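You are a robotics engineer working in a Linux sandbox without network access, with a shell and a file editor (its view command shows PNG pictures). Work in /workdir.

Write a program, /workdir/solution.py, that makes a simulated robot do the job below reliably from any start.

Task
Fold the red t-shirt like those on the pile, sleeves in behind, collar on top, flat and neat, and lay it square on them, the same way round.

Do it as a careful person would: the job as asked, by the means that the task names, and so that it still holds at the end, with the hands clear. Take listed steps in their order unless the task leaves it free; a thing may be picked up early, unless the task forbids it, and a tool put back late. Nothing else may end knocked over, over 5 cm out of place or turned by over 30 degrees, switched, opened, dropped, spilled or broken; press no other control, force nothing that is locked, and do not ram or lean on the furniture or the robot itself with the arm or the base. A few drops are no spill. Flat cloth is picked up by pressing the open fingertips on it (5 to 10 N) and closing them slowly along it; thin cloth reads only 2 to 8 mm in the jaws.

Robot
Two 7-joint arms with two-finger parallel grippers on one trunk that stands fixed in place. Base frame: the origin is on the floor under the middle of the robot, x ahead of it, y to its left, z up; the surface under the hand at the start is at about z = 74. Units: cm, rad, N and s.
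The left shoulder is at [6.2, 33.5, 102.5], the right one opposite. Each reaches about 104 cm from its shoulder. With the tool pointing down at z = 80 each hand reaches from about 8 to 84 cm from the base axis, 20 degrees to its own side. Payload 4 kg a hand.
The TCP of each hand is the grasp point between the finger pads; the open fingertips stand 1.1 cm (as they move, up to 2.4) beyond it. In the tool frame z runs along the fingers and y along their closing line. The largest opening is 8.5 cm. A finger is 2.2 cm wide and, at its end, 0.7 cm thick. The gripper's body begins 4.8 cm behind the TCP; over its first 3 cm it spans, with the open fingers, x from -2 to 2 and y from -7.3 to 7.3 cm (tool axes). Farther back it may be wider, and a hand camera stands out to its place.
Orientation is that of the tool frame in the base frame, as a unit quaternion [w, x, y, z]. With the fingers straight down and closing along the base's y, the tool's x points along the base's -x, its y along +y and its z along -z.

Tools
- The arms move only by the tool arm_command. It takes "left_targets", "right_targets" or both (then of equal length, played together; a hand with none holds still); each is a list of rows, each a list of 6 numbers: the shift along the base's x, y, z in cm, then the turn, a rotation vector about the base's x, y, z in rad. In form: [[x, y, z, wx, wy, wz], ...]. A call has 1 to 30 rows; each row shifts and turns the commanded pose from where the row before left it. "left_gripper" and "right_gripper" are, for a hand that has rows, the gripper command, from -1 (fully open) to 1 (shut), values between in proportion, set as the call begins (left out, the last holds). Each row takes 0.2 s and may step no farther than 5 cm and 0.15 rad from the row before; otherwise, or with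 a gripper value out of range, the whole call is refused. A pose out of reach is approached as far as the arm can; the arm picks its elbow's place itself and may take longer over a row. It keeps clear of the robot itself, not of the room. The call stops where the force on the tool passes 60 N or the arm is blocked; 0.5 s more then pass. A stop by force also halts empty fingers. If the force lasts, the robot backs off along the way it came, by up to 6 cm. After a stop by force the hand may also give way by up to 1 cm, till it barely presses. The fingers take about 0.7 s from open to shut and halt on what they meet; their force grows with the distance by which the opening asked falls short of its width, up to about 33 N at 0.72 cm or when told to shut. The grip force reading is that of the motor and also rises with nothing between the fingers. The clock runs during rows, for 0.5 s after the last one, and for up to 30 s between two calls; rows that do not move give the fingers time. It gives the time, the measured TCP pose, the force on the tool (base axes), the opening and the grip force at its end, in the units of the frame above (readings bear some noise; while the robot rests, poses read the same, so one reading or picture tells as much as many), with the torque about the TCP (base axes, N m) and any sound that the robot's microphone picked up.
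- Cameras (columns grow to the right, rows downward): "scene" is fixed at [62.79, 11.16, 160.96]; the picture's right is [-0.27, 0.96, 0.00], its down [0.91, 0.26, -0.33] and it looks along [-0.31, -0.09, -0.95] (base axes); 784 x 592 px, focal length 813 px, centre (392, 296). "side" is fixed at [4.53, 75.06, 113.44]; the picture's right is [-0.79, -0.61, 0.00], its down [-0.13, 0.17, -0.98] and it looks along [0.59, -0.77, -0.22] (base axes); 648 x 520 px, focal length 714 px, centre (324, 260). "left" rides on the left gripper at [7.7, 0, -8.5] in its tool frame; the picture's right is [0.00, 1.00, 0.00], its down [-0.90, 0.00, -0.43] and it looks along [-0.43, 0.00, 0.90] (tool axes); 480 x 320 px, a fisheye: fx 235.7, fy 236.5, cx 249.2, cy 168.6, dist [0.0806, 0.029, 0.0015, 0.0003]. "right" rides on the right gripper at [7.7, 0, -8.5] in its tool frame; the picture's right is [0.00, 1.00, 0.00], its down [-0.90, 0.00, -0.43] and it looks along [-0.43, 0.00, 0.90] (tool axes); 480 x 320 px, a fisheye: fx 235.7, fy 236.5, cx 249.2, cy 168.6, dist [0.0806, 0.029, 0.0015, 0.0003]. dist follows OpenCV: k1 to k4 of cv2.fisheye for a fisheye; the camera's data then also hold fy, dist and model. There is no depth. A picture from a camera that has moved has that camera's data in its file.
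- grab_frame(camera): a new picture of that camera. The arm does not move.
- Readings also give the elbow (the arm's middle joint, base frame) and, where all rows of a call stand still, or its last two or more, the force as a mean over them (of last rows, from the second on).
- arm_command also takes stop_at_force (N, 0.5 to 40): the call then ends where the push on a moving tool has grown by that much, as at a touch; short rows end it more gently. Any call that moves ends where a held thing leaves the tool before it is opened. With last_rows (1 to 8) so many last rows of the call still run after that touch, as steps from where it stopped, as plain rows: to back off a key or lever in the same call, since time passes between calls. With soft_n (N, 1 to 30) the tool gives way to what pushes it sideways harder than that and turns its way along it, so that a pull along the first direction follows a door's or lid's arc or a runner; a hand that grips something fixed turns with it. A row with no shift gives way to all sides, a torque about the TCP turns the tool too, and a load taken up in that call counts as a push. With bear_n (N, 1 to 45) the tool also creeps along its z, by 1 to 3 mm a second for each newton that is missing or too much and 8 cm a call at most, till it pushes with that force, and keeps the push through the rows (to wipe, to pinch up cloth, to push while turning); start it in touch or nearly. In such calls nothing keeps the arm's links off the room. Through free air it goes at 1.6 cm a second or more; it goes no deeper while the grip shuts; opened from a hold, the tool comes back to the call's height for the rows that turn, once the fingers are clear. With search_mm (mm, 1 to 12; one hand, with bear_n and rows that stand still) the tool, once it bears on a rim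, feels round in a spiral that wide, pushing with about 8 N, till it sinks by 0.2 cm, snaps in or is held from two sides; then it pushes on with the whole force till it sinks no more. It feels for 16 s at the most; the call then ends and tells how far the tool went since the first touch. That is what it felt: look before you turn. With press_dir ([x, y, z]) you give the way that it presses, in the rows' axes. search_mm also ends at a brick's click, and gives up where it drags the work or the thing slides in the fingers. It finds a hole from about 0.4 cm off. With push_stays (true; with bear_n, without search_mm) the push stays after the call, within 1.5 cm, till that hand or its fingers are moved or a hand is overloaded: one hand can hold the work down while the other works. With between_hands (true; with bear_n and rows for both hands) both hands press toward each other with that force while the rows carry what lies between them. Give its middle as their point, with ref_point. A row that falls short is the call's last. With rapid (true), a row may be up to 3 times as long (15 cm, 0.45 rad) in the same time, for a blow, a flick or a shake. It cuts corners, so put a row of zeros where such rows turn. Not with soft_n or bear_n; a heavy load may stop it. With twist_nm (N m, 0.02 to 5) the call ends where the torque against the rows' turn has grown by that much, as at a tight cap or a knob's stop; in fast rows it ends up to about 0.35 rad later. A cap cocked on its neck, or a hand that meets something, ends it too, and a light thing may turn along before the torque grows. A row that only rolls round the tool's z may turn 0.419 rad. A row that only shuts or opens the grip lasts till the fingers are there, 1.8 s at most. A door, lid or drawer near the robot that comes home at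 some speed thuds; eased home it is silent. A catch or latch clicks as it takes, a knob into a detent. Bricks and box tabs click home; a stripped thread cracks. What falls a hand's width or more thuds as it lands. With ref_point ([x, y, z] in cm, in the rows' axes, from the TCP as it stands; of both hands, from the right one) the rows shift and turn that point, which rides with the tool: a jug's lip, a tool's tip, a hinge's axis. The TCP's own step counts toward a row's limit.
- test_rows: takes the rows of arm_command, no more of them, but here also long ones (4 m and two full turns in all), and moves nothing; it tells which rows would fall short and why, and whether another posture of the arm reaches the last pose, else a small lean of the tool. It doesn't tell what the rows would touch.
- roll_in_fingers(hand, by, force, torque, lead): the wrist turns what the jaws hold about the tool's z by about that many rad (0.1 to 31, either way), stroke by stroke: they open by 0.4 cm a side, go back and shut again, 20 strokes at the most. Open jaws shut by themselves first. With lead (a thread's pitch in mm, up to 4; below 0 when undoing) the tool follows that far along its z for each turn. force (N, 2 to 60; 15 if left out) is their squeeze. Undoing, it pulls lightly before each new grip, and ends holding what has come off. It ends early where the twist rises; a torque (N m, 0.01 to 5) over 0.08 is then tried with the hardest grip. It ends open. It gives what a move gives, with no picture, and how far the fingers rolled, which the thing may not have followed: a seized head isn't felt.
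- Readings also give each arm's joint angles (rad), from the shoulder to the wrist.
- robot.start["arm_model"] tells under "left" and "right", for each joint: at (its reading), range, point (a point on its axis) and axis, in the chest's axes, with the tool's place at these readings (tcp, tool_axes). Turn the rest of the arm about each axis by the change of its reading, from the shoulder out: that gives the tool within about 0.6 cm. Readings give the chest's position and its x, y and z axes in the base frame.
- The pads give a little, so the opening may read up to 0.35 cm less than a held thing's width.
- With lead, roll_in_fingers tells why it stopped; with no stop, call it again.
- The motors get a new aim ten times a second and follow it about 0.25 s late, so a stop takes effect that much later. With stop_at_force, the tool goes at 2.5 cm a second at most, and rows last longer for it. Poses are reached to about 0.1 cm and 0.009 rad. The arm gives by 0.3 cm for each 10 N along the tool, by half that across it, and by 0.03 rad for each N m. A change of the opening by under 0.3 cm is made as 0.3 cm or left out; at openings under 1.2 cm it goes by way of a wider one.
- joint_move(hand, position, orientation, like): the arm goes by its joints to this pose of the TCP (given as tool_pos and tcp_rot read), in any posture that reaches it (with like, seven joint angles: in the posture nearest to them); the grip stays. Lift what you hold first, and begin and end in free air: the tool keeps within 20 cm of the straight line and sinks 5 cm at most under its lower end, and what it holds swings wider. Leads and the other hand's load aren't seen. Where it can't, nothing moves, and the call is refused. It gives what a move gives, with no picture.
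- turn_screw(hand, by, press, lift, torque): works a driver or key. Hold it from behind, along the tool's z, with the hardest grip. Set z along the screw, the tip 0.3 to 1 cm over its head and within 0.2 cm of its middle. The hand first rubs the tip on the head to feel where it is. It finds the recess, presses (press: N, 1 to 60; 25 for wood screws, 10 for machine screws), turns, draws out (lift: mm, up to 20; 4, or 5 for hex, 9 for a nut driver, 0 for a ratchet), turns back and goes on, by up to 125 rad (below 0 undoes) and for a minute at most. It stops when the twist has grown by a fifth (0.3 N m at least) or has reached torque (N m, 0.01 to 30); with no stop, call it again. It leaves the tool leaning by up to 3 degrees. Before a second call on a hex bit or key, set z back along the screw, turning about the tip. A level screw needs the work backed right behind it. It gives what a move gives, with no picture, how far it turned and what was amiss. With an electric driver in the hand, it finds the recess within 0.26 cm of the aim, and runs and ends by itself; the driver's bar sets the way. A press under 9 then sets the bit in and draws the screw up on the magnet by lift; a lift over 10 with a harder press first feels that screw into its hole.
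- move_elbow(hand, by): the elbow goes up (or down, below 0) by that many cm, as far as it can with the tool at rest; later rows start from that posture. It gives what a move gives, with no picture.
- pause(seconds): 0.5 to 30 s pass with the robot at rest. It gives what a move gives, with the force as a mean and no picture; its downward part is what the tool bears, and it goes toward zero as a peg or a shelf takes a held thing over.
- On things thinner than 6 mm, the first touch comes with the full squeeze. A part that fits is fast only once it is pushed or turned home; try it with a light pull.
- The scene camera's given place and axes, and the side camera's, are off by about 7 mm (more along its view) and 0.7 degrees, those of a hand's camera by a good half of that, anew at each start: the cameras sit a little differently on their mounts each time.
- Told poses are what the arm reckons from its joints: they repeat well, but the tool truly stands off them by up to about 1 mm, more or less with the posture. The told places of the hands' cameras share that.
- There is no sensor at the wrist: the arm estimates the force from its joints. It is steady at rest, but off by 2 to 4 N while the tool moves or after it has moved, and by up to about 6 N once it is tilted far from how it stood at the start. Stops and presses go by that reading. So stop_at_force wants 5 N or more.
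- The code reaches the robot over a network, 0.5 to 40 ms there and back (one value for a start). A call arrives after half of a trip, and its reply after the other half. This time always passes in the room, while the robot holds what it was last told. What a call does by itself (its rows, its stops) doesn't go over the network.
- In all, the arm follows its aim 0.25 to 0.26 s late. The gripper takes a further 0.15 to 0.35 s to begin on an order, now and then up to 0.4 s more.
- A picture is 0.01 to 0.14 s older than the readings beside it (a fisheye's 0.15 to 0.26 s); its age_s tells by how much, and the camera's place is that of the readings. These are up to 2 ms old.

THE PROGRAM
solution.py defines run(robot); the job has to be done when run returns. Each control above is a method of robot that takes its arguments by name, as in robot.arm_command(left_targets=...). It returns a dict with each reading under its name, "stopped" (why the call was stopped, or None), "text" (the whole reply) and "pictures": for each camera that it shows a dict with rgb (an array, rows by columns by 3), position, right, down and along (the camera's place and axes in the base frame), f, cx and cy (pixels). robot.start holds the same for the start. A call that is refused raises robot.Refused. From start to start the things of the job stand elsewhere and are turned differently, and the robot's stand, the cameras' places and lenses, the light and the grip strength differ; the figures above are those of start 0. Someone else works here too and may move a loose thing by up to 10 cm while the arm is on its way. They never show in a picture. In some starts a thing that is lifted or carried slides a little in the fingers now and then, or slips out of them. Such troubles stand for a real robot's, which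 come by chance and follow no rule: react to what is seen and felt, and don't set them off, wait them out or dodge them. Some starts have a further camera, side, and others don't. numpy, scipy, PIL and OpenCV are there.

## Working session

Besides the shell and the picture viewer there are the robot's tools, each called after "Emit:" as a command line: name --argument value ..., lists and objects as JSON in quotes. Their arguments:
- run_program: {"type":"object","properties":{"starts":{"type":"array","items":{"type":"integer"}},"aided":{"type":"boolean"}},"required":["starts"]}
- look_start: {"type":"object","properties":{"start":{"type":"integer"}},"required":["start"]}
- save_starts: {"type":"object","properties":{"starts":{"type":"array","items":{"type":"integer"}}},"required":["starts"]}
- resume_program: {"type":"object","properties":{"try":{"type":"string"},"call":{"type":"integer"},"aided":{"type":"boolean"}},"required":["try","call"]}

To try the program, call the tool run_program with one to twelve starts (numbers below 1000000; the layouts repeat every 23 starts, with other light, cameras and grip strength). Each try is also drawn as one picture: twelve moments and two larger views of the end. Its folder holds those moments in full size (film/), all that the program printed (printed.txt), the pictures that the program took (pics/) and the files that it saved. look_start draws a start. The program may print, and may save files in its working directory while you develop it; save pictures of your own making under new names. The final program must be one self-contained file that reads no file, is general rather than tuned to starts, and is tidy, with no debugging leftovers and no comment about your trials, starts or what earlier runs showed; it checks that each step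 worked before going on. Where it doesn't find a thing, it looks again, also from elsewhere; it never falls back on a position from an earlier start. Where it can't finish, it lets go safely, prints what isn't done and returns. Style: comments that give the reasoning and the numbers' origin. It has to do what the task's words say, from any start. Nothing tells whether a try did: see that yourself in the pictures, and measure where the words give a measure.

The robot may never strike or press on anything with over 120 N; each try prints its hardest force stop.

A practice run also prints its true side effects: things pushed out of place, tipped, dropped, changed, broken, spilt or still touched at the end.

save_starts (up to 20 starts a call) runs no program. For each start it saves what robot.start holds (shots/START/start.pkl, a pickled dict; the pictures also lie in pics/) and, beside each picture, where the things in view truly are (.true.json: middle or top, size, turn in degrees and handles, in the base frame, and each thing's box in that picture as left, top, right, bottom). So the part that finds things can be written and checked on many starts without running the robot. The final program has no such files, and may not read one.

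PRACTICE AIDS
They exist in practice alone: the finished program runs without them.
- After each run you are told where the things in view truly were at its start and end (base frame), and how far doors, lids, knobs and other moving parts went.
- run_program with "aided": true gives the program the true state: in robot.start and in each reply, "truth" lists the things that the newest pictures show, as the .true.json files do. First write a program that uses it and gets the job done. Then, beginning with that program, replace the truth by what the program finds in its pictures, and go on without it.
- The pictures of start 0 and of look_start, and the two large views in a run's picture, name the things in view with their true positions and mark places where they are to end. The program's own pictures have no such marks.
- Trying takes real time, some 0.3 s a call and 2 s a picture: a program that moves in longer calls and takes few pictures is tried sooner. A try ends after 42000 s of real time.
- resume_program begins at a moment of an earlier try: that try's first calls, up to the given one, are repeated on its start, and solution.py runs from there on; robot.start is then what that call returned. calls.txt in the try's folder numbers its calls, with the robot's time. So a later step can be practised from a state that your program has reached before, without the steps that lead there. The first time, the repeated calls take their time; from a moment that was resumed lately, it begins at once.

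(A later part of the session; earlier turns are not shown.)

```bash
cd /workdir; cat w/sheet.py; for k in 0 1 2 3 4 5 11 12 13 14 19 22; do echo "=== $k"; grep -E "^(   =|MISHAP|layout|   got|hem|END)" runs/015_start$k/log.txt | cut -c1-330; done
```

```text
import sys,glob,cv2,numpy as np,os
# sheet.py out cols w h files...
out,cols,w,h=sys.argv[1],int(sys.argv[2]),int(sys.argv[3]),int(sys.argv[4])
ims=[]
for f in sys.argv[5:]:
    im=cv2.imread(f); k=min(w/im.shape[1],h/im.shape[0]); im=cv2.resize(im,None,fx=k,fy=k,interpolation=cv2.INTER_AREA if k<1 else cv2.INTER_CUBIC)
    o=np.zeros((h,w,3),np.uint8); o[:im.shape[0],:im.shape[1]]=im[:h,:w]
    p=f.split('/'); cv2.putText(o,(p[1] if len(p)>2 else '')+' '+p[-1][:-4],(3,14),0,0.45,(0,255,255),1); ims.append(o)
while len(ims)%cols: ims.append(0*ims[0])
cv2.imwrite(out,np.vstack([np.hstack(ims[i:i+cols]) for i in range(0,len(ims),cols)]))
=== 0
layout 0 {'TRANSFER': 'sides', 'SCOOP': 0.3, 'BITE': 3.0}
hem None doubt 1.7
   got (0.44, 33.0)
MISHAP out of reach
END real 1164
=== 1
layout 1 {'TRANSFER': 'sides', 'SCOOP': 0.0, 'BITE': 3.0, 'SPREAD_V': 14.5, 'CUFF_AT': 2.0, 'PAT': True}
hem None doubt 1.7
   got (0.48, 11.1)
   got (0.24, 15.4)
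hem None doubt 1.7
   got (0.45, 8.8) (0.45, 24.7)
hem None doubt 1.7
MISHAP out of reach
END real 2487
=== 2
layout 2 {'SCOOP': 0.6}
hem None doubt 1.7
   got (0.56, 5.0)
   got (0.28, 6.9)
hem None doubt 1.7
   got (0.56, 21.5) (0.31, 30.8)
hem [[74.04, -20.82], [69.27, 9.42]] doubt 0.54
   got (0.36, 30.6) (0.48, 8.4)
   = place [60.3, 11.93, -0.59] misfit 0.46 widths [30.7, 31.9, 32.0, 32.4] ends [-21.82, 21.97] sleeves [20.8, -20.04] front 3.09 TRUTH c[[85.5, 11.4, 74.2], [69.6, -12.1, 74.2], [43.6, 3.5, 74.1], [62.4, 30.0, 74.1]] n[43.3, 23.9, 74.2] open 0.93 top 77.3
   got (0.28, 30.7) (0.2, 30.9)
   = lifted 1 TRUTH c[[85.2, 12.1, 74.2], [68.9, -12.2, 74.2], [45.0, 6.5, 82.5], [63.7, 31.4, 82.1]] n[54.1, 17.2, 91.5] open 0.65 top 92.6
   = place [58.7, 13.19, -0.61] misfit 0.47 ends [-21.79, 21.87] sleeves [20.14, -20.76] TRUTH c[[84.5, 13.3, 74.2], [67.4, -11.9, 74.2], [38.3, 6.0, 74.3], [59.5, 33.8, 74.9]] n[41.8, 25.5, 74.2] open 0.94 top 77.8
   got (0.28, 30.5)
   = half_side 1 edges [[14.2, 15.6], [11.1, 16.0], [9.7, 16.0], [9.7, 20.3], [9.5, 16.8]] TRUTH c[[82.6, 15.6, 74.5], [67.4, -11.9, 74.2], [38.3, 6.0, 74.3], [54.8, 20.8, 76.1]] n[42.1, 25.6, 74.2] open 0.77 top 77.0
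   got (0.39, 5.4)
   = place [58.22, 12.44, -0.58] misfit 0.18 edges [[10.1, 15.2], [11.0, 15.2], [10.9, 15.3], [10.9, 19.0], [10.7, 15.7]] TRUTH c[[77.6, 6.6, 76.0], [67.6, -11.8, 74.2], [38.3, 6.0, 74.3], [55.1, 20.9, 76.1]] n[42.1, 25.6, 74.2] open 0.75 top 77.1
   got (0.36, 30.5) (0.31, 30.6)
   = place [58.74, 12.41, -0.62] misfit 0.3 edges [[9.5, 9.5], [10.2, 9.7], [9.8, 9.4], [9.3, 9.4], [9.0, 9.2]] TRUTH c[[77.7, 5.3, 75.9], [74.0, -2.5, 75.4], [46.1, 18.8, 75.3], [55.0, 20.1, 76.1]] n[41.7, 24.4, 74.2] open 0.55 top 77.0
   got (0.28, 31.2) (0.31, 3.7)
   = place [72.06, 4.09, -0.68] misfit 0.42 size [23.41, 20.39] hem [5.97, -0.53] edges [[8.1, 9.9], [10.0, 9.9], [10.0, 10.1]] TRUTH c[[79.6, 5.3, 75.1], [75.4, -3.3, 74.9], [71.4, 6.3, 75.0], [72.5, 8.2, 74.5]] n[80.0, -2.6, 74.2] open 0.29 top 78.3
   got (3.75, 0.6)
MISHAP stopped in row 5 (right hand): the held thing left the tool; the commanded pose is now the measured one
END real 4849
=== 3
layout 3 {'SCOOP': 0.0, 'BITE': 2.6, 'SPREAD_V': 16.0, 'WIPE': 2.5, 'OVERSHOOT': 0.5}
hem None doubt 1.7
   got (0.4, 33.4)
   got (0.36, 4.7)
hem None doubt 1.7
   got (0.52, 20.6) (0.4, 5.7)
hem [[74.01, -0.35], [68.2, 29.8]] doubt 0.84
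   got (0.36, 33.3) (0.44, 5.4)
   = place [56.89, 11.93, -0.62] misfit 0.4 widths [30.1, 31.7, 32.0, 32.3] ends [-21.87, 21.64] sleeves [22.02, -19.65] front 2.52 TRUTH c[[83.1, 11.8, 74.2], [64.7, -13.2, 74.2], [39.2, 3.4, 74.1], [60.4, 36.3, 74.7]] n[40.0, 24.1, 74.2] open 0.94 top 77.3
   got (0.36, 6.1) (0.24, 33.2)
   = lifted 1 TRUTH c[[82.8, 11.8, 74.2], [63.7, -13.5, 74.8], [39.7, -2.1, 84.4], [66.7, 30.6, 85.4]] n[50.9, 15.6, 88.6] open 0.63 top 92.5
   = place [55.37, 12.78, -0.63] misfit 0.42 ends [-21.6, 21.64] sleeves [22.74, -21.66] TRUTH c[[81.9, 12.6, 74.2], [62.8, -12.7, 74.8], [33.4, 3.6, 74.1], [59.8, 37.8, 74.8]] n[38.6, 25.0, 74.2] open 0.96 top 76.7
   got (0.24, 32.6)
   = half_side 1 edges [[11.0, 15.8], [10.4, 16.1], [9.8, 16.3], [9.3, 21.0], [10.3, 15.3]] TRUTH c[[77.5, 5.8, 75.4], [62.8, -12.7, 74.8], [33.4, 3.6, 74.1], [48.0, 18.7, 75.9]] n[38.7, 25.1, 74.2] open 0.77 top 78.0
   got (0.4, 33.1)
   = place [55.07, 12.3, -0.58] misfit 0.22 edges [[11.6, 15.1], [11.4, 15.3], [10.6, 15.3], [10.4, 19.6], [11.6, 14.6]] TRUTH c[[77.4, 6.2, 75.7], [64.0, -12.1, 75.0], [33.9, 3.3, 74.1], [48.1, 18.7, 75.9]] n[38.6, 25.0, 74.2] open 0.77 top 78.0
   got (0.32, 32.4) (0.24, 32.9)
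   = place [55.37, 12.22, -0.61] misfit 0.48 edges [[11.3, 9.5], [10.9, 9.4], [10.0, 9.5], [9.4, 9.5], [10.1, 9.6]] TRUTH c[[77.2, 5.5, 75.8], [70.5, -3.0, 75.7], [43.7, 19.6, 76.1], [48.2, 18.2, 75.8]] n[38.3, 23.8, 74.2] open 0.57 top 78.0
   got (0.2, 33.6) (0.24, 32.5)
   = place [67.84, 4.9, -0.7] misfit 0.24 size [23.07, 21.57] hem [7.15, -0.47] edges [[10.5, 10.2], [10.6, 10.4], [10.4, 10.6]] TRUTH c[[78.0, 4.5, 75.4], [71.1, -3.8, 75.0], [66.7, 5.2, 74.7], [68.6, 6.9, 75.8]] n[75.3, -2.4, 74.2] open 0.31 top 77.6
   got (0.44, 5.0)
   = hanging 1 TRUTH c[[72.8, 3.7, 84.8], [67.1, 3.7, 93.9], [62.4, 6.7, 89.0], [63.2, 9.1, 88.3]] n[65.2, 5.9, 98.1] open 0.14 top 99.2
   = down 1 TRUTH c[[49.3, -29.2, 78.3], [48.0, -32.4, 78.6], [45.7, -30.5, 80.9], [44.7, -28.9, 81.4]] n[55.0, -31.7, 78.8] open 0.23 top 83.6
   = lo [-12.5, -8.01] hi [9.05, 11.46] pile [10.88, 9.01] area 337.08 TRUTH c[[49.3, -29.3, 78.3], [47.9, -32.5, 78.8], [45.2, -30.6, 81.0], [44.1, -29.0, 81.4]] n[56.2, -31.5, 78.3] open 0.25 top 83.6
END real 4926
=== 4
layout 4 {'TRANSFER': 'sides', 'SCOOP': 0.6, 'BITE': 2.6, 'SPREAD_V': 10.5, 'CUFF_ARC': 0.9, 'HALF_ARC': 8.0}
hem None doubt 1.7
   got (0.48, 22.9)
   got (0.44, 5.8)
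hem None doubt 1.7
   got (0.48, 4.8) (0.32, 22.3)
hem [[76.51, 2.38], [73.1, 31.48]] doubt 0.22
   got (0.48, 4.7) (0.36, 6.5)
   = place [64.52, 16.59, -0.64] misfit 0.31 widths [28.9, 31.0, 31.2, 31.5] ends [-21.72, 21.92] sleeves [21.1, -19.8] front 2.18 TRUTH c[[89.5, 16.1, 74.2], [72.9, -6.0, 74.2], [46.8, 8.5, 74.1], [68.7, 35.7, 74.1]] n[47.5, 28.3, 74.2] open 0.91 top 77.4
   got (0.32, 3.8) (0.24, 22.8)
   = lifted 1 TRUTH c[[89.3, 16.7, 74.4], [72.3, -6.2, 74.2], [49.8, 13.9, 78.8], [67.3, 34.9, 80.6]] n[57.6, 20.4, 91.5] open 0.62 top 92.7
   = place [62.78, 17.56, -0.64] misfit 0.28 ends [-21.66, 21.65] sleeves [20.07, -19.02] TRUTH c[[88.2, 17.6, 74.4], [71.2, -5.5, 74.2], [44.6, 13.1, 74.1], [65.2, 37.3, 74.1]] n[45.8, 29.6, 74.2] open 0.91 top 77.2
   got (0.24, 22.6)
   = half_side 1 edges [[11.0, 14.7], [10.3, 15.7], [9.1, 15.8], [10.4, 19.0], [9.5, 16.6]] TRUTH c[[84.4, 11.5, 76.2], [71.2, -5.5, 74.2], [44.6, 13.1, 74.1], [56.1, 25.6, 76.9]] n[46.2, 29.9, 74.2] open 0.75 top 77.9
   got (0.36, 22.8)
   = place [62.85, 17.67, -0.62] misfit 0.3 edges [[10.7, 14.2], [10.6, 15.3], [9.6, 15.6], [10.6, 18.8], [9.5, 15.4]] TRUTH c[[83.7, 10.8, 75.8], [72.0, -5.1, 74.3], [44.7, 13.1, 74.1], [56.2, 25.5, 76.9]] n[46.2, 29.8, 74.2] open 0.74 top 77.9
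   got (0.36, 22.4) (0.32, 23.1)
   = place [63.48, 17.93, -0.64] misfit 0.35 edges [[9.5, 9.8], [9.8, 9.7], [8.9, 9.5], [9.1, 8.9], [8.4, 8.6]] TRUTH c[[83.6, 10.0, 75.9], [77.6, 2.0, 76.5], [50.7, 22.3, 76.6], [56.6, 25.1, 76.7]] n[46.0, 28.9, 74.2] open 0.53 top 77.9
   got (0.44, 5.3) (0.16, 22.3)
   = place [75.88, 8.86, -0.73] misfit 0.4 size [22.73, 20.63] hem [5.93, 0.39] edges [[10.2, 7.7], [10.0, 10.0], [9.6, 9.8]] TRUTH c[[85.0, 9.8, 74.9], [79.0, 2.3, 74.6], [73.6, 13.0, 75.1], [76.6, 12.2, 75.0]] n[81.9, 1.0, 74.2] open 0.29 top 79.1
   got (0.68, 22.9) (0.44, 23.3)
   = hanging 1 TRUTH c[[79.8, 15.3, 93.0], [73.3, 6.9, 93.4], [69.9, 16.7, 89.7], [72.1, 16.9, 92.0]] n[76.8, 6.4, 92.1] open 0.22 top 96.7
   = down 1 TRUTH c[[60.2, -14.5, 78.7], [63.8, -23.5, 79.3], [52.2, -21.4, 79.6], [54.0, -19.6, 79.1]] n[64.1, -22.3, 78.3] open 0.25 top 83.3
   = lo [-11.14, -9.46] hi [9.8, 10.97] pile [10.91, 8.97] area 371.84 TRUTH c[[60.3, -14.2, 79.1], [63.8, -23.4, 79.2], [52.1, -21.4, 79.6], [54.0, -19.6, 79.0]] n[64.3, -22.2, 78.3] open 0.27 top 83.0
END real 4826
=== 5
layout 5 {'SINGLE': True, 'TRANSFER': 'sides', 'SCOOP': 0.3, 'BITE': 2.2, 'SPREAD_LIFT': 22.0, 'CUFF_ARC': 0.45, 'OVERSHOOT': 0.5}
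hem None doubt 1.7
   got (0.38, 38.1)
   got (0.45, 5.3)
hem None doubt 1.7
   got (0.56, 7.8) (0.35, 10.5)
hem [[74.29, 5.22], [68.77, 35.18]] doubt 0.84
   got (0.45, 8.3) (0.53, 5.0)
   = place [57.15, 12.56, -0.64] misfit 0.37 widths [30.4, 31.9, 32.1, 32.4] ends [-21.57, 21.86] sleeves [19.18, -20.45] front 2.28 TRUTH c[[83.3, 11.9, 75.0], [64.8, -12.8, 74.2], [38.9, 5.2, 74.1], [61.8, 32.4, 74.1]] n[40.5, 24.5, 74.2] open 0.93 top 77.5
   got (0.24, 37.7) (0.21, 38.2)
   = lifted 1 TRUTH c[[82.4, 12.3, 75.0], [63.7, -12.6, 74.2], [42.7, 4.9, 86.2], [61.1, 28.8, 88.3]] n[53.6, 14.3, 96.2] open 0.55 top 98.2
   = place [55.11, 13.52, -0.64] misfit 0.33 ends [-21.54, 21.79] sleeves [20.43, -20.06] TRUTH c[[81.3, 13.0, 75.0], [62.8, -11.9, 74.2], [34.8, 8.0, 74.1], [56.5, 34.8, 74.1]] n[38.7, 26.1, 74.2] open 0.94 top 77.0
   got (0.32, 37.9)
   = half_side 1 edges [[10.6, 15.2], [9.7, 15.5], [9.7, 15.7], [9.2, 19.7], [8.9, 15.9]] TRUTH c[[75.9, 4.6, 75.4], [62.8, -11.9, 74.2], [34.8, 8.0, 74.1], [48.8, 20.9, 76.6]] n[39.0, 26.2, 74.2] open 0.75 top 77.6
   got (0.21, 37.2)
   = place [55.67, 13.56, -0.62] misfit 0.21 edges [[10.6, 14.9], [10.4, 15.3], [10.0, 15.4], [9.5, 19.5], [9.1, 15.6]] TRUTH c[[76.4, 5.1, 74.8], [64.2, -11.4, 74.2], [35.3, 7.7, 74.1], [49.1, 21.0, 76.6]] n[39.0, 26.0, 74.2] open 0.75 top 77.6
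   got (0.32, 37.2)
   = half_side 1 edges [[10.7, 13.7], [10.2, 11.9], [9.7, 8.9], [8.8, 8.9], [8.0, 9.0]] TRUTH c[[76.3, 5.2, 74.9], [61.7, -9.5, 74.2], [43.6, 18.7, 76.7], [48.9, 20.9, 76.2]] n[38.4, 24.8, 74.2] open 0.58 top 78.9
   got (0.38, 7.8)
   = place [55.93, 13.78, -0.6] misfit 0.45 edges [[9.5, 9.8], [9.6, 12.0], [9.3, 9.4], [8.6, 9.0], [7.9, 8.9]] TRUTH c[[76.1, 4.8, 74.9], [65.5, -4.3, 75.4], [43.6, 18.7, 76.7], [48.9, 20.9, 76.2]] n[38.5, 24.8, 74.2] open 0.55 top 78.9
   got (0.24, 37.7) (0.66, 15.7)
   = place [67.46, 4.56, -0.56] misfit 0.55 size [23.38, 22.35] hem [6.91, 0.86] edges [[9.0, 7.2], [10.7, 10.6], [10.8, 11.3]] TRUTH c[[75.6, 5.5, 74.7], [64.7, -5.1, 74.9], [69.0, 2.6, 74.5], [69.1, 6.9, 75.8]] n[77.3, -0.6, 74.9] open 0.32 top 77.7
   got (0.24, 37.3) (0.49, 37.5)
   = hanging 1 TRUTH c[[68.6, 10.0, 95.3], [57.2, 0.3, 96.7], [62.4, 5.7, 94.0], [62.9, 10.6, 93.7]] n[69.5, 3.7, 92.5] open 0.21 top 98.2
   = down 1 TRUTH c[[59.1, -24.4, 79.0], [49.2, -35.3, 80.4], [52.9, -29.1, 78.6], [52.2, -24.1, 79.8]] n[61.7, -30.6, 78.3] open 0.31 top 82.2
   = lo [-11.21, -12.53] hi [11.86, 10.91] pile [10.78, 8.95] area 462.76 TRUTH c[[59.1, -24.6, 79.1], [49.4, -40.2, 74.2], [52.8, -29.1, 78.7], [52.1, -24.2, 79.8]] n[61.9, -30.8, 78.3] open 0.34 top 81.9
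END real 5262
=== 11
layout 11 {'SCOOP': 0.0, 'BITE': 3.2, 'SPREAD_V': 14.5, 'CUFF_ARC': 0.9}
hem None doubt 1.7
   got (0.44, 35.1)
   got (0.41, 35.9)
hem None doubt 1.7
   got (0.52, 5.1) (0.37, 5.5)
hem None doubt 1.7
   got (0.44, 35.8) (0.18, 36.0)
hem None doubt 1.7
MISHAP the hem did not come free
END real 2408
=== 12
layout 12 {'SINGLE': True, 'SCOOP': 1.0, 'SPREAD_V': 10.5, 'CUFF_AT': 2.0, 'OVERSHOOT': 0.5}
hem None doubt 1.7
   got (0.55, 6.0)
   got (0.23, 4.6)
hem None doubt 1.7
   got (0.43, 32.6) (0.35, 4.1)
hem [[74.32, -23.4], [69.98, 6.36]] doubt 0.49
   got (0.47, 4.1) (0.43, 7.1)
   = place [55.07, -8.19, -1.01] misfit 0.41 widths [31.1, 31.8, 32.1, 32.3] ends [-21.88, 21.91] sleeves [19.63, -20.41] front 2.72 TRUTH c[[80.1, -17.8, 74.3], [53.5, -34.3, 75.0], [35.9, -10.5, 74.1], [65.5, 9.1, 74.3]] n[43.7, 9.3, 74.2] open 0.93 top 77.2
   got (0.2, 32.8) (0.2, 32.6)
   = lifted 1 TRUTH c[[79.5, -16.9, 74.4], [52.7, -33.5, 75.0], [44.2, -7.7, 79.4], [57.6, 5.5, 78.9]] n[50.8, -1.9, 92.4] open 0.62 top 93.4
   = place [53.81, -6.26, -1.01] misfit 0.39 ends [-21.75, 21.79] sleeves [17.38, -18.88] TRUTH c[[78.8, -15.8, 74.4], [52.1, -32.4, 75.0], [37.5, -3.8, 74.1], [58.0, 10.1, 74.8]] n[42.6, 11.4, 74.2] open 0.91 top 76.7
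   got (0.27, 32.9)
   = half_side 1 edges [[14.9, 15.3], [13.2, 15.8], [9.2, 16.3], [9.3, 18.3], [8.5, 16.2]] TRUTH c[[77.3, -13.0, 74.2], [52.2, -32.2, 75.0], [37.5, -3.8, 74.1], [53.2, 6.2, 75.1]] n[43.1, 11.5, 74.2] open 0.77 top 77.6
   got (0.31, 10.7)
   = place [53.11, -6.15, -0.94] misfit 0.22 edges [[9.2, 15.0], [11.8, 15.5], [9.7, 15.4], [10.4, 17.0], [10.0, 15.1]] TRUTH c[[70.7, -16.8, 76.2], [53.4, -32.0, 75.0], [37.5, -3.8, 74.1], [53.2, 6.2, 75.1]] n[43.0, 11.5, 74.2] open 0.73 top 77.7
   got (0.31, 33.0)
   = half_side 1 edges [[9.1, 11.5], [11.9, 14.9], [9.6, 11.4], [9.7, 9.0], [9.2, 8.0]] TRUTH c[[70.5, -16.6, 76.1], [50.6, -29.8, 75.0], [40.0, -1.0, 75.6], [52.6, 5.9, 75.1]] n[42.1, 10.6, 74.2] open 0.59 top 78.2
   got (0.2, 32.9)
   = place [50.96, -6.59, -1.18] misfit 0.86 edges [[14.0, 9.3], [18.7, 9.7], [12.6, 8.2], [9.8, 9.3], [7.0, 9.5]] TRUTH c[[76.8, -13.2, 74.2], [51.1, -29.8, 75.0], [40.0, -1.0, 75.6], [52.6, 5.9, 75.1]] n[42.1, 10.6, 74.2] open 0.62 top 78.2
   got (0.31, 8.4) (0.31, 4.0)
   = place [60.69, -18.51, -1.13] misfit 0.92 size [21.85, 31.38] hem [6.54, -4.85] edges [[3.3, 14.1], [15.6, 15.2], [12.5, 15.7]] TRUTH c[[76.6, -12.7, 74.2], [52.2, -32.2, 75.0], [49.3, -18.7, 75.3], [59.3, -12.4, 74.5]] n[59.2, -29.6, 75.1] open 0.37 top 78.3
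   got (1.48, 6.1)
   = hanging 1 TRUTH c[[62.1, -21.6, 85.8], [61.2, -15.4, 88.9], [54.3, -16.3, 83.6], [57.3, -14.8, 86.1]] n[59.2, -16.8, 98.0] open 0.13 top 101.7
   = down 1 TRUTH c[[57.9, -52.3, 78.3], [57.0, -54.4, 78.6], [48.3, -55.3, 79.9], [50.4, -51.6, 80.2]] n[61.2, -57.8, 78.4] open 0.2 top 85.6
   = lo [-13.72, -10.93] hi [9.23, 7.08] pile [10.8, 8.97] area 299.08 TRUTH c[[57.7, -52.2, 78.5], [56.6, -54.4, 79.1], [48.1, -55.3, 79.7], [50.0, -51.4, 80.0]] n[61.1, -58.2, 78.3] open 0.22 top 84.9
END real 4831
=== 13
layout 13 {'SCOOP': 0.6, 'BITE': 3.5, 'SPREAD_LIFT': 13.0, 'HALF_ARC': 8.0}
hem None doubt 1.7
   got (0.43, 28.3)
   got (0.55, 28.7) (0.24, 27.6)
hem None doubt 1.7
   got (0.65, 12.6) (0.41, 3.8)
hem [[88.68, -31.51], [64.51, -11.88]] doubt 0.92
   got (0.48, 2.8) (0.48, 4.4)
   = place [68.07, -29.89, 0.68] misfit 0.47 widths [30.8, 32.1, 32.4, 32.4] ends [-21.75, 22.3] sleeves [21.11, -20.11] front 2.82 TRUTH c[[74.3, -5.0, 74.2], [94.6, -28.8, 74.8], [68.6, -52.9, 74.6], [51.9, -22.2, 74.1]] n[51.6, -42.4, 74.2] open 0.92 top 77.8
   got (0.24, 27.6) (0.24, 27.7)
   = lifted 1 TRUTH c[[73.7, -5.5, 74.2], [93.9, -29.6, 75.2], [67.4, -48.2, 79.0], [49.0, -23.7, 77.4]] n[59.3, -36.1, 87.2] open 0.69 top 88.7
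   = place [65.04, -31.89, 0.72] misfit 0.46 ends [-21.8, 22.06] sleeves [21.68, -20.12] TRUTH c[[70.3, -6.6, 74.2], [91.5, -29.7, 75.3], [66.8, -51.3, 74.1], [46.0, -25.1, 74.1]] n[49.2, -45.2, 74.2] open 0.93 top 76.4
   got (0.31, 28.0) (0.24, 27.8)
   = place [65.22, -31.56, 0.76] misfit 0.2 edges [[9.5, 15.0], [10.3, 15.5], [10.0, 15.3], [10.3, 19.3], [10.2, 15.4]] TRUTH c[[77.6, -15.2, 74.9], [91.0, -28.0, 75.4], [66.9, -51.1, 74.1], [58.7, -34.0, 76.5]] n[49.0, -44.4, 74.2] open 0.73 top 78.6
   got (0.31, 28.6)
   = half_side 1 edges [[9.1, 12.2], [9.7, 12.3], [9.3, 9.5], [9.1, 8.6], [9.3, 8.6]] TRUTH c[[77.6, -15.7, 74.9], [88.8, -30.8, 75.3], [57.3, -41.3, 75.5], [59.2, -32.7, 76.0]] n[50.0, -45.7, 74.2] open 0.55 top 77.7
   got (0.17, 27.4)
   = place [64.85, -31.89, 0.76] misfit 0.47 edges [[9.4, 13.2], [9.9, 11.9], [9.3, 9.5], [9.2, 8.7], [9.0, 8.7]] TRUTH c[[77.6, -15.7, 74.9], [88.3, -29.0, 74.8], [57.3, -41.3, 75.5], [59.2, -32.7, 76.0]] n[50.0, -45.7, 74.2] open 0.55 top 77.7
   got (0.24, 27.5) (0.24, 28.2)
   = place [77.66, -22.91, 0.74] misfit 0.7 size [23.9, 24.06] hem [5.88, 2.39] edges [[11.8, 5.6], [11.7, 12.4], [11.6, 9.6]] TRUTH c[[77.4, -15.9, 74.9], [88.2, -29.5, 74.8], [75.5, -21.9, 74.5], [71.3, -21.2, 76.2]] n[84.3, -13.0, 74.2] open 0.32 top 78.7
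END real 3834
=== 14
layout 14 {'SCOOP': 0.6, 'SPREAD_V': 14.5, 'SPREAD_LIFT': 13.0, 'WIPE': 5.0, 'OVERSHOOT': 0.5, 'HALF_ARC': 2.5}
hem None doubt 1.7
   got (0.45, 27.8)
   got (0.29, 3.4)
hem None doubt 1.7
   got (0.58, 16.8) (0.45, 4.0)
hem [[72.48, 12.81], [65.17, 41.11]] doubt 0.69
   got (0.35, 28.3) (0.35, 27.6)
   = place [61.93, 23.11, -0.65] misfit 0.31 widths [29.2, 31.2, 31.2, 31.5] ends [-21.6, 21.97] sleeves [19.51, -20.41] front 2.52 TRUTH c[[86.6, 22.0, 74.5], [70.4, -2.1, 74.6], [43.8, 14.8, 74.1], [65.3, 41.9, 74.1]] n[45.3, 35.2, 74.2] open 0.92 top 77.2
   got (0.38, 6.2) (0.26, 28.2)
   = lifted 1 TRUTH c[[86.8, 23.0, 74.4], [69.2, -2.2, 74.9], [42.2, 16.5, 79.3], [63.6, 42.0, 79.9]] n[53.1, 28.8, 86.0] open 0.69 top 88.7
   = place [59.89, 24.11, -0.64] misfit 0.29 ends [-21.6, 21.72] sleeves [19.32, -21.18] TRUTH c[[86.0, 23.7, 74.4], [68.1, -1.4, 75.1], [39.7, 16.7, 74.1], [63.1, 43.3, 74.4]] n[43.5, 36.5, 74.2] open 0.94 top 76.8
   got (0.38, 28.0)
   = half_side 1 edges [[14.9, 15.6], [11.4, 15.7], [9.4, 15.7], [9.4, 20.9], [9.4, 16.2]] TRUTH c[[84.1, 25.5, 74.3], [68.1, -1.4, 75.1], [39.7, 16.7, 74.1], [53.3, 29.6, 75.3]] n[44.0, 36.8, 74.2] open 0.79 top 77.0
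   got (0.26, 27.8)
   = place [59.44, 23.93, -0.62] misfit 0.22 edges [[10.6, 15.2], [10.4, 15.3], [10.0, 15.4], [10.2, 20.0], [10.2, 15.6]] TRUTH c[[78.6, 18.4, 75.7], [68.5, -1.1, 75.2], [39.7, 16.7, 74.1], [53.4, 29.6, 75.2]] n[44.0, 36.8, 74.2] open 0.76 top 78.2
   got (0.29, 28.4) (0.26, 28.0)
   = place [59.85, 23.67, -0.64] misfit 0.26 edges [[10.0, 9.5], [10.2, 9.5], [9.8, 9.4], [9.2, 9.1], [9.0, 8.9]] TRUTH c[[78.3, 17.2, 75.6], [75.1, 7.9, 75.7], [51.0, 28.3, 78.1], [53.4, 29.1, 75.1]] n[43.6, 36.1, 74.2] open 0.55 top 78.3
   got (0.26, 27.8) (0.19, 27.9)
   = place [72.93, 14.13, -0.74] misfit 0.44 size [21.3, 21.9] hem [5.22, 0.25] edges [[9.8, 10.5], [10.3, 9.8], [10.2, 9.2]] TRUTH c[[81.9, 12.0, 75.0], [77.6, 4.2, 75.6], [69.8, 16.2, 75.2], [71.8, 16.9, 76.7]] n[80.2, 9.2, 74.7] open 0.3 top 78.1
   got (2.75, 1.3)
   = hanging 1 TRUTH c[[71.8, 17.3, 97.3], [71.0, 14.0, 97.6], [71.1, 16.9, 87.4], [70.7, 19.5, 88.1]] n[70.3, 17.8, 97.9] open 0.11 top 99.7
   = down 1 TRUTH c[[70.9, -17.7, 81.1], [70.2, -23.1, 80.4], [62.1, -13.1, 78.8], [63.5, -12.5, 81.1]] n[69.0, -17.4, 81.4] open 0.22 top 84.0
   = lo [-9.42, -8.86] hi [11.38, 10.38] pile [10.81, 8.98] area 343.4 TRUTH c[[74.3, -18.2, 80.3], [71.0, -24.7, 78.8], [63.1, -13.8, 78.8], [64.1, -13.1, 81.2]] n[73.6, -19.7, 80.3] open 0.24 top 82.9
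END real 4973
=== 19
layout 19 {'SCOOP': 1.0, 'BITE': 2.0, 'CUFF_ARC': 0.9, 'CUFF_AT': 2.0, 'HEM_SLACK': 2.0, 'CUFF_SLACK': 1.5}
hem None doubt 1.7
   got (0.59, 11.6)
   got (0.32, 35.5)
hem None doubt 1.7
   got (0.49, 36.2) (0.35, 7.5)
hem [[76.47, 23.47], [71.32, 53.06]] doubt 0.6
   got (0.35, 36.1) (0.32, 35.4)
   = place [64.96, 36.48, -0.49] misfit 0.38 widths [30.1, 31.6, 31.8, 32.2] ends [-21.74, 22.22] sleeves [22.51, -21.01] front 4.08 TRUTH c[[90.7, 39.2, 74.2], [77.2, 14.5, 74.3], [48.2, 25.9, 74.1], [65.0, 60.0, 75.3]] n[46.7, 45.8, 74.2] open 0.95 top 76.7
   got (0.24, 35.8) (0.21, 35.9)
   = lifted 1 TRUTH c[[90.6, 40.8, 74.2], [76.8, 14.4, 74.3], [52.6, 29.5, 80.6], [71.2, 55.1, 84.2]] n[57.8, 39.3, 91.3] open 0.64 top 93.4
   = place [63.67, 37.56, -0.49] misfit 0.45 ends [-21.79, 21.94] sleeves [22.63, -20.86] TRUTH c[[89.6, 41.1, 74.2], [75.2, 14.1, 74.5], [44.7, 27.8, 74.1], [62.8, 61.5, 75.5]] n[44.9, 46.6, 74.2] open 0.96 top 76.6
   got (0.24, 35.2)
   = half_side 1 edges [[14.4, 15.2], [13.1, 16.6], [9.0, 16.7], [9.3, 20.6], [9.3, 16.9]] TRUTH c[[87.2, 43.4, 74.2], [75.2, 14.1, 74.5], [44.7, 27.8, 74.1], [53.8, 43.5, 76.2]] n[45.3, 46.9, 74.2] open 0.8 top 78.1
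   got (0.35, 9.7)
   = place [62.7, 37.0, -0.43] misfit 0.28 edges [[12.0, 14.3], [12.7, 15.4], [10.2, 15.4], [10.9, 19.2], [10.8, 15.1]] TRUTH c[[85.5, 39.2, 75.7], [75.8, 15.0, 74.7], [44.7, 27.8, 74.1], [53.9, 43.4, 76.3]] n[45.3, 46.8, 74.2] open 0.77 top 78.1
   got (0.32, 36.0)
   = half_side 1 edges [[16.4, 12.5], [13.4, 13.4], [9.9, 8.8], [10.3, 8.5], [9.9, 9.1]] TRUTH c[[87.1, 43.7, 75.0], [72.2, 15.9, 74.8], [49.7, 38.7, 76.4], [54.0, 43.3, 76.4]] n[45.0, 45.7, 74.2] open 0.61 top 78.2
   got (0.32, 7.5)
   = place [62.93, 37.74, -0.45] misfit 0.78 edges [[15.4, 12.5], [12.4, 13.7], [9.1, 9.4], [9.4, 9.4], [8.7, 10.1]] TRUTH c[[87.2, 43.2, 75.0], [73.6, 17.1, 74.2], [49.7, 38.7, 76.3], [54.0, 43.3, 76.4]] n[45.0, 45.7, 74.2] open 0.61 top 78.2
   got (0.21, 35.8) (0.24, 6.6)
   = place [77.26, 30.79, -0.56] misfit 0.92 size [22.9, 29.64] hem [5.53, 0.63] edges [[10.4, 10.1], [14.2, 15.2], [11.3, 13.2]] TRUTH c[[90.3, 41.3, 74.8], [74.6, 16.1, 74.2], [73.9, 27.3, 74.7], [76.8, 34.0, 75.3]] n[86.8, 24.9, 74.2] open 0.38 top 78.4
   got (0.73, 5.6)
   = hanging 1 TRUTH c[[83.1, 33.9, 91.7], [75.1, 33.8, 88.1], [69.8, 32.1, 91.8], [72.0, 35.2, 90.2]] n[73.5, 33.8, 96.7] open 0.13 top 100.9
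   = down 1 TRUTH c[[66.8, 4.7, 79.2], [66.7, -2.0, 78.3], [68.2, -5.1, 79.5], [66.3, -3.3, 79.7]] n[72.7, 1.7, 78.5] open 0.19 top 85.7
   = lo [-11.66, -11.04] hi [10.33, 8.81] pile [10.79, 8.95] area 311.92 TRUTH c[[66.7, 4.9, 79.3], [66.9, -2.0, 78.3], [68.5, -5.0, 79.7], [66.4, -3.2, 79.8]] n[74.3, 3.1, 78.3] open 0.22 top 85.3
END real 5199
=== 22
layout -1 {}
hem None doubt 1.7
   got (0.39, 31.1)
   got (0.43, 2.9)
hem None doubt 1.7
   got (0.62, 11.5) (0.39, 5.8)
hem [[81.9, -5.29], [75.87, 24.7]] doubt 0.55
   got (0.39, 31.0) (0.35, 30.5)
   = place [69.11, 12.59, -0.75] misfit 0.4 widths [31.0, 31.5, 31.8, 32.0] ends [-21.99, 22.17] sleeves [19.75, -21.67] front 2.83 TRUTH c[[94.4, 8.8, 74.3], [74.7, -13.4, 74.4], [45.7, 8.4, 75.4], [73.2, 30.3, 74.8]] n[53.6, 26.2, 74.2] open 0.93 top 76.9
   got (0.23, 30.5) (0.23, 30.7)
   = lifted 1 TRUTH c[[94.1, 10.0, 74.3], [73.9, -13.1, 74.5], [54.7, 9.2, 80.4], [77.5, 29.9, 83.5]] n[62.8, 17.2, 90.9] open 0.64 top 92.4
   = place [67.44, 13.89, -0.74] misfit 0.38 ends [-21.72, 22.02] sleeves [21.12, -19.37] TRUTH c[[93.1, 10.8, 74.2], [72.9, -12.3, 74.6], [47.4, 9.9, 74.6], [71.4, 34.7, 75.0]] n[51.9, 27.5, 74.2] open 0.93 top 77.1
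   got (0.23, 30.7)
   = half_side 1 edges [[10.8, 15.7], [10.0, 16.0], [9.4, 16.2], [9.2, 19.3], [9.3, 16.0]] TRUTH c[[88.0, 4.5, 74.9], [72.9, -12.3, 74.6], [47.4, 9.9, 74.6], [61.4, 20.0, 75.4]] n[52.3, 27.7, 74.2] open 0.75 top 78.4
   got (0.31, 30.8)
   = place [67.26, 13.89, -0.7] misfit 0.22 edges [[10.8, 15.2], [10.6, 15.3], [9.9, 15.5], [10.0, 18.4], [10.0, 15.1]] TRUTH c[[88.0, 5.1, 75.3], [74.2, -11.6, 74.6], [47.6, 9.9, 74.6], [61.6, 19.9, 75.4]] n[52.2, 27.6, 74.2] open 0.74 top 78.5
   got (0.23, 30.4) (0.23, 31.5)
   = place [68.15, 13.7, -0.69] misfit 0.27 edges [[9.1, 9.2], [9.4, 9.7], [9.2, 10.0], [9.3, 9.3], [9.2, 8.9]] TRUTH c[[87.9, 3.9, 75.1], [82.1, -1.0, 75.3], [55.5, 17.7, 76.8], [62.2, 19.8, 75.0]] n[52.1, 26.8, 74.2] open 0.55 top 78.5
   got (0.47, 30.8) (0.35, 7.5)
   = place [81.98, 3.76, -0.76] misfit 0.38 size [23.85, 20.23] hem [4.77, -0.7] edges [[9.1, 9.2], [9.7, 9.4], [9.7, 10.4]] TRUTH c[[90.5, 3.8, 74.9], [83.8, -3.3, 75.3], [77.1, 3.2, 75.1], [83.6, 4.5, 75.6]] n[88.9, -4.2, 74.4] open 0.3 top 78.2
END real 4466
```

```bash
cd /workdir; for k in 2 3 4 5 12 13 14 19 22; do echo $k: $(ls runs/015_start$k | grep -E "^d(1[3-9]|[2-4])" | tr '\n' ' '); done
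python3 w/sheet.py w/s.png 3 660 520 runs/015_start3/d40_lo_scene.jpg runs/015_start4/d40_lo_scene.jpg runs/015_start14/d40_lo_scene.jpg runs/015_start3/d42_result.png runs/015_start4/d42_result.png runs/015_start14/d42_result.png
```

```text
2: d13_lifted_scene.jpg d14_lifted_side.jpg d15_shirt.png d16_place_scene.jpg d17_place_side.jpg d18_pinch.png d19_shirt.png d20_half_side_scene.jpg d21_half_side_side.jpg d22_pinch.png d23_shirt.png d24_place_scene.jpg d25_place_side.jpg d26_pinch.png d27_shirt.png d28_place_scene.jpg d29_place_side.jpg d30_pinch.png d31_shirt.png d32_place_scene.jpg d33_place_side.jpg d34_pile.png d35_pinch.png
3: d13_lifted_scene.jpg d14_lifted_side.jpg d15_shirt.png d16_place_scene.jpg d17_place_side.jpg d18_pinch.png d19_shirt.png d20_half_side_scene.jpg d21_half_side_side.jpg d22_pinch.png d23_shirt.png d24_place_scene.jpg d25_place_side.jpg d26_pinch.png d27_shirt.png d28_place_scene.jpg d29_place_side.jpg d30_pinch.png d31_shirt.png d32_place_scene.jpg d33_place_side.jpg d34_pile.png d35_pinch.png d36_hanging_scene.jpg d37_hanging_side.jpg d38_down_scene.jpg d39_down_side.jpg d40_lo_scene.jpg d41_lo_side.jpg d42_result.png
4: d13_lifted_scene.jpg d14_lifted_side.jpg d15_shirt.png d16_place_scene.jpg d17_place_side.jpg d18_pinch.png d19_shirt.png d20_half_side_scene.jpg d21_half_side_side.jpg d22_pinch.png d23_shirt.png d24_place_scene.jpg d25_place_side.jpg d26_pinch.png d27_shirt.png d28_place_scene.jpg d29_place_side.jpg d30_pinch.png d31_shirt.png d32_place_scene.jpg d33_place_side.jpg d34_pile.png d35_pinch.png d36_hanging_scene.jpg d37_hanging_side.jpg d38_down_scene.jpg d39_down_side.jpg d40_lo_scene.jpg d41_lo_side.jpg d42_result.png
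5: d13_lifted_scene.jpg d14_lifted_side.jpg d15_shirt.png d16_place_scene.jpg d17_place_side.jpg d18_pinch.png d19_shirt.png d20_half_side_scene.jpg d21_half_side_side.jpg d22_pinch.png d23_shirt.png d24_place_scene.jpg d25_place_side.jpg d26_pinch.png d27_shirt.png d28_half_side_scene.jpg d29_half_side_side.jpg d30_pinch.png d31_shirt.png d32_place_scene.jpg d33_place_side.jpg d34_pinch.png d35_shirt.png d36_place_scene.jpg d37_place_side.jpg d38_pile.png d39_pinch.png d40_hanging_scene.jpg d41_hanging_side.jpg d42_down_scene.jpg d43_down_side.jpg d44_lo_scene.jpg d45_lo_side.jpg d46_result.png
12: d13_lifted_scene.jpg d14_lifted_side.jpg d15_shirt.png d16_place_scene.jpg d17_place_side.jpg d18_pinch.png d19_shirt.png d20_half_side_scene.jpg d21_half_side_side.jpg d22_pinch.png d23_shirt.png d24_place_scene.jpg d25_place_side.jpg d26_pinch.png d27_shirt.png d28_half_side_scene.jpg d29_half_side_side.jpg d30_pinch.png d31_shirt.png d32_place_scene.jpg d33_place_side.jpg d34_pinch.png d35_shirt.png d36_place_scene.jpg d37_place_side.jpg d38_pile.png d39_pinch.png d40_hanging_scene.jpg d41_hanging_side.jpg d42_down_scene.jpg d43_down_side.jpg d44_lo_scene.jpg d45_lo_side.jpg d46_result.png
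13: d13_pinch.png d14_lifted_scene.jpg d15_lifted_side.jpg d16_shirt.png d17_place_scene.jpg d18_place_side.jpg d19_pinch.png d20_shirt.png d21_place_scene.jpg d22_place_side.jpg d23_pinch.png d24_shirt.png d25_half_side_scene.jpg d26_half_side_side.jpg d27_pinch.png d28_shirt.png d29_place_scene.jpg d30_place_side.jpg d31_pinch.png d32_shirt.png d33_place_scene.jpg d34_place_side.jpg d35_pile.png d36_pinch.png
14: d13_lifted_scene.jpg d14_lifted_side.jpg d15_shirt.png d16_place_scene.jpg d17_place_side.jpg d18_pinch.png d19_shirt.png d20_half_side_scene.jpg d21_half_side_side.jpg d22_pinch.png d23_shirt.png d24_place_scene.jpg d25_place_side.jpg d26_pinch.png d27_shirt.png d28_place_scene.jpg d29_place_side.jpg d30_pinch.png d31_shirt.png d32_place_scene.jpg d33_place_side.jpg d34_pile.png d35_pinch.png d36_hanging_scene.jpg d37_hanging_side.jpg d38_down_scene.jpg d39_down_side.jpg d40_lo_scene.jpg d41_lo_side.jpg d42_result.png
19: d13_lifted_scene.jpg d14_lifted_side.jpg d15_shirt.png d16_place_scene.jpg d17_place_side.jpg d18_pinch.png d19_shirt.png d20_half_side_scene.jpg d21_half_side_side.jpg d22_pinch.png d23_shirt.png d24_place_scene.jpg d25_place_side.jpg d26_pinch.png d27_shirt.png d28_half_side_scene.jpg d29_half_side_side.jpg d30_pinch.png d31_shirt.png d32_place_scene.jpg d33_place_side.jpg d34_pinch.png d35_shirt.png d36_place_scene.jpg d37_place_side.jpg d38_pile.png d39_pinch.png d40_hanging_scene.jpg d41_hanging_side.jpg d42_down_scene.jpg d43_down_side.jpg d44_lo_scene.jpg d45_lo_side.jpg d46_result.png
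22: d13_lifted_scene.jpg d14_lifted_side.jpg d15_shirt.png d16_place_scene.jpg d17_place_side.jpg d18_pinch.png d19_shirt.png d20_half_side_scene.jpg d21_half_side_side.jpg d22_pinch.png d23_shirt.png d24_place_scene.jpg d25_place_side.jpg d26_pinch.png d27_shirt.png d28_place_scene.jpg d29_place_side.jpg d30_pinch.png d31_shirt.png d32_place_scene.jpg d33_place_side.jpg d34_pile.png d35_pinch.png
```

View /workdir/w/s.png

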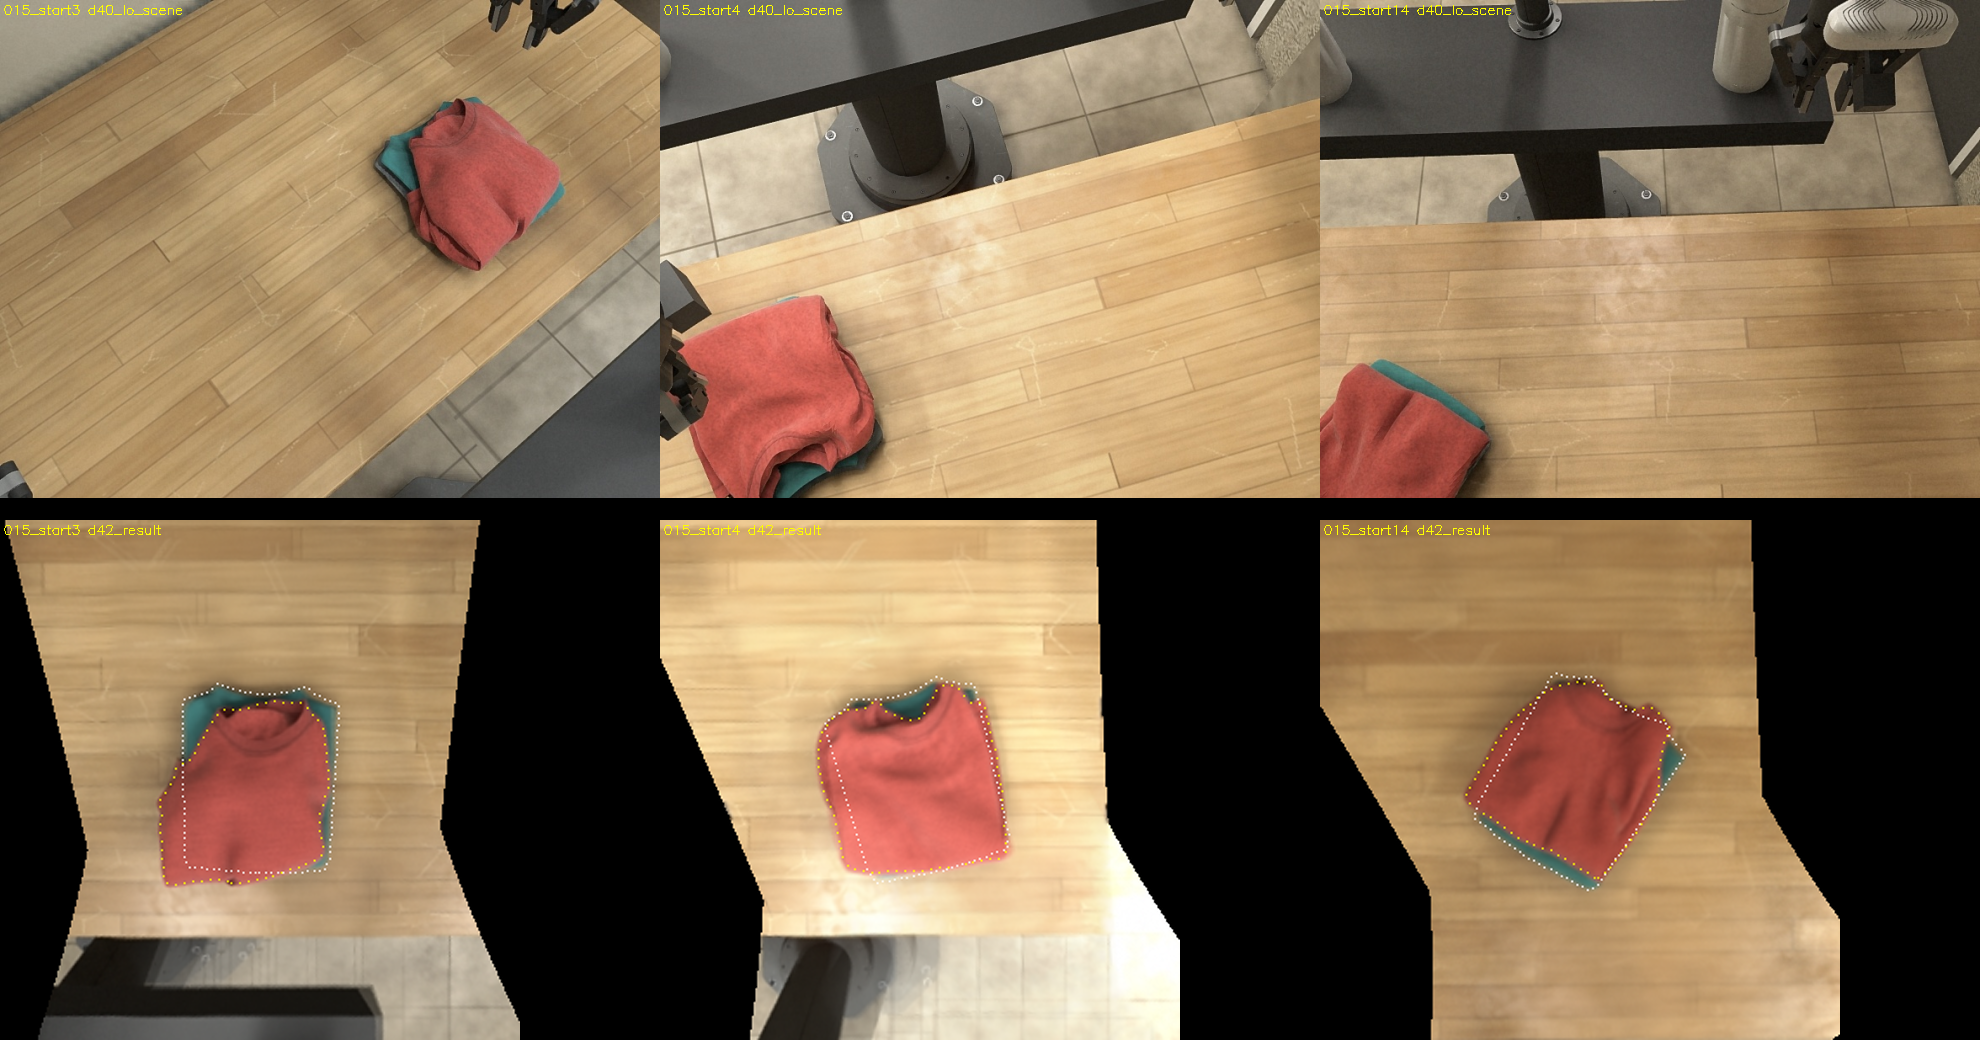

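```bash
cd /workdir; cat > w/crop.py <<'E'
import sys,cv2,numpy as np
# crop.py out cols size files... : crops round the red area
out,cols,S=sys.argv[1],int(sys.argv[2]),int(sys.argv[3])
ims=[]
for f in sys.argv[4:]:
    im=cv2.imread(f); b,g,r=[im[...,i].astype(float)+4 for i in range(3)]
    m=((np.log(r*b/g/g)>0.3)&(np.log(r/g)>0.45)).astype(np.uint8); m=cv2.morphologyEx(m,cv2.MORPH_OPEN,np.ones((5,5),np.uint8))
    n,lab,st,_=cv2.connectedComponentsWithStats(m)
    if n>1:
        x,y,w,h,_=st[1+np.argmax(st[1:,4])]; s=int(max(w,h)*1.25)+10; cx,cy=x+w//2,y+h//2
        p=cv2.copyMakeBorder(im,s,s,s,s,0); im=p[cy+s-s//2:cy+s+s//2,cx+s-s//2:cx+s+s//2]
    o=cv2.resize(im,(S,S),interpolation=cv2.INTER_CUBIC)
    p=f.split('/'); cv2.putText(o,(p[1] if len(p)>2 else '').replace('_start','/')+' '+p[-1][:-4],(3,14),0,0.45,(0,255,255),1); ims.append(o)
while len(ims)%cols: ims.append(0*ims[0])
cv2.imwrite(out,np.vstack([np.hstack(ims[i:i+cols]) for i in range(0,len(ims),cols)]))
E
R=runs/015_start; python3 w/crop.py w/s.png 5 400 ${R}2/d27_shirt.png ${R}3/d27_shirt.png ${R}4/d27_shirt.png ${R}14/d27_shirt.png ${R}22/d27_shirt.png ${R}2/d28_place_scene.jpg ${R}3/d28_place_scene.jpg ${R}4/d28_place_scene.jpg ${R}14/d28_place_scene.jpg ${R}22/d28_place_scene.jpg ${R}2/d31_shirt.png ${R}3/d31_shirt.png ${R}4/d31_shirt.png ${R}14/d31_shirt.png ${R}22/d31_shirt.png  ${R}2/d33_place_side.jpg ${R}3/d33_place_side.jpg ${R}4/d33_place_side.jpg ${R}14/d33_place_side.jpg ${R}22/d33_place_side.jpg
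```

```text
(no output)
```

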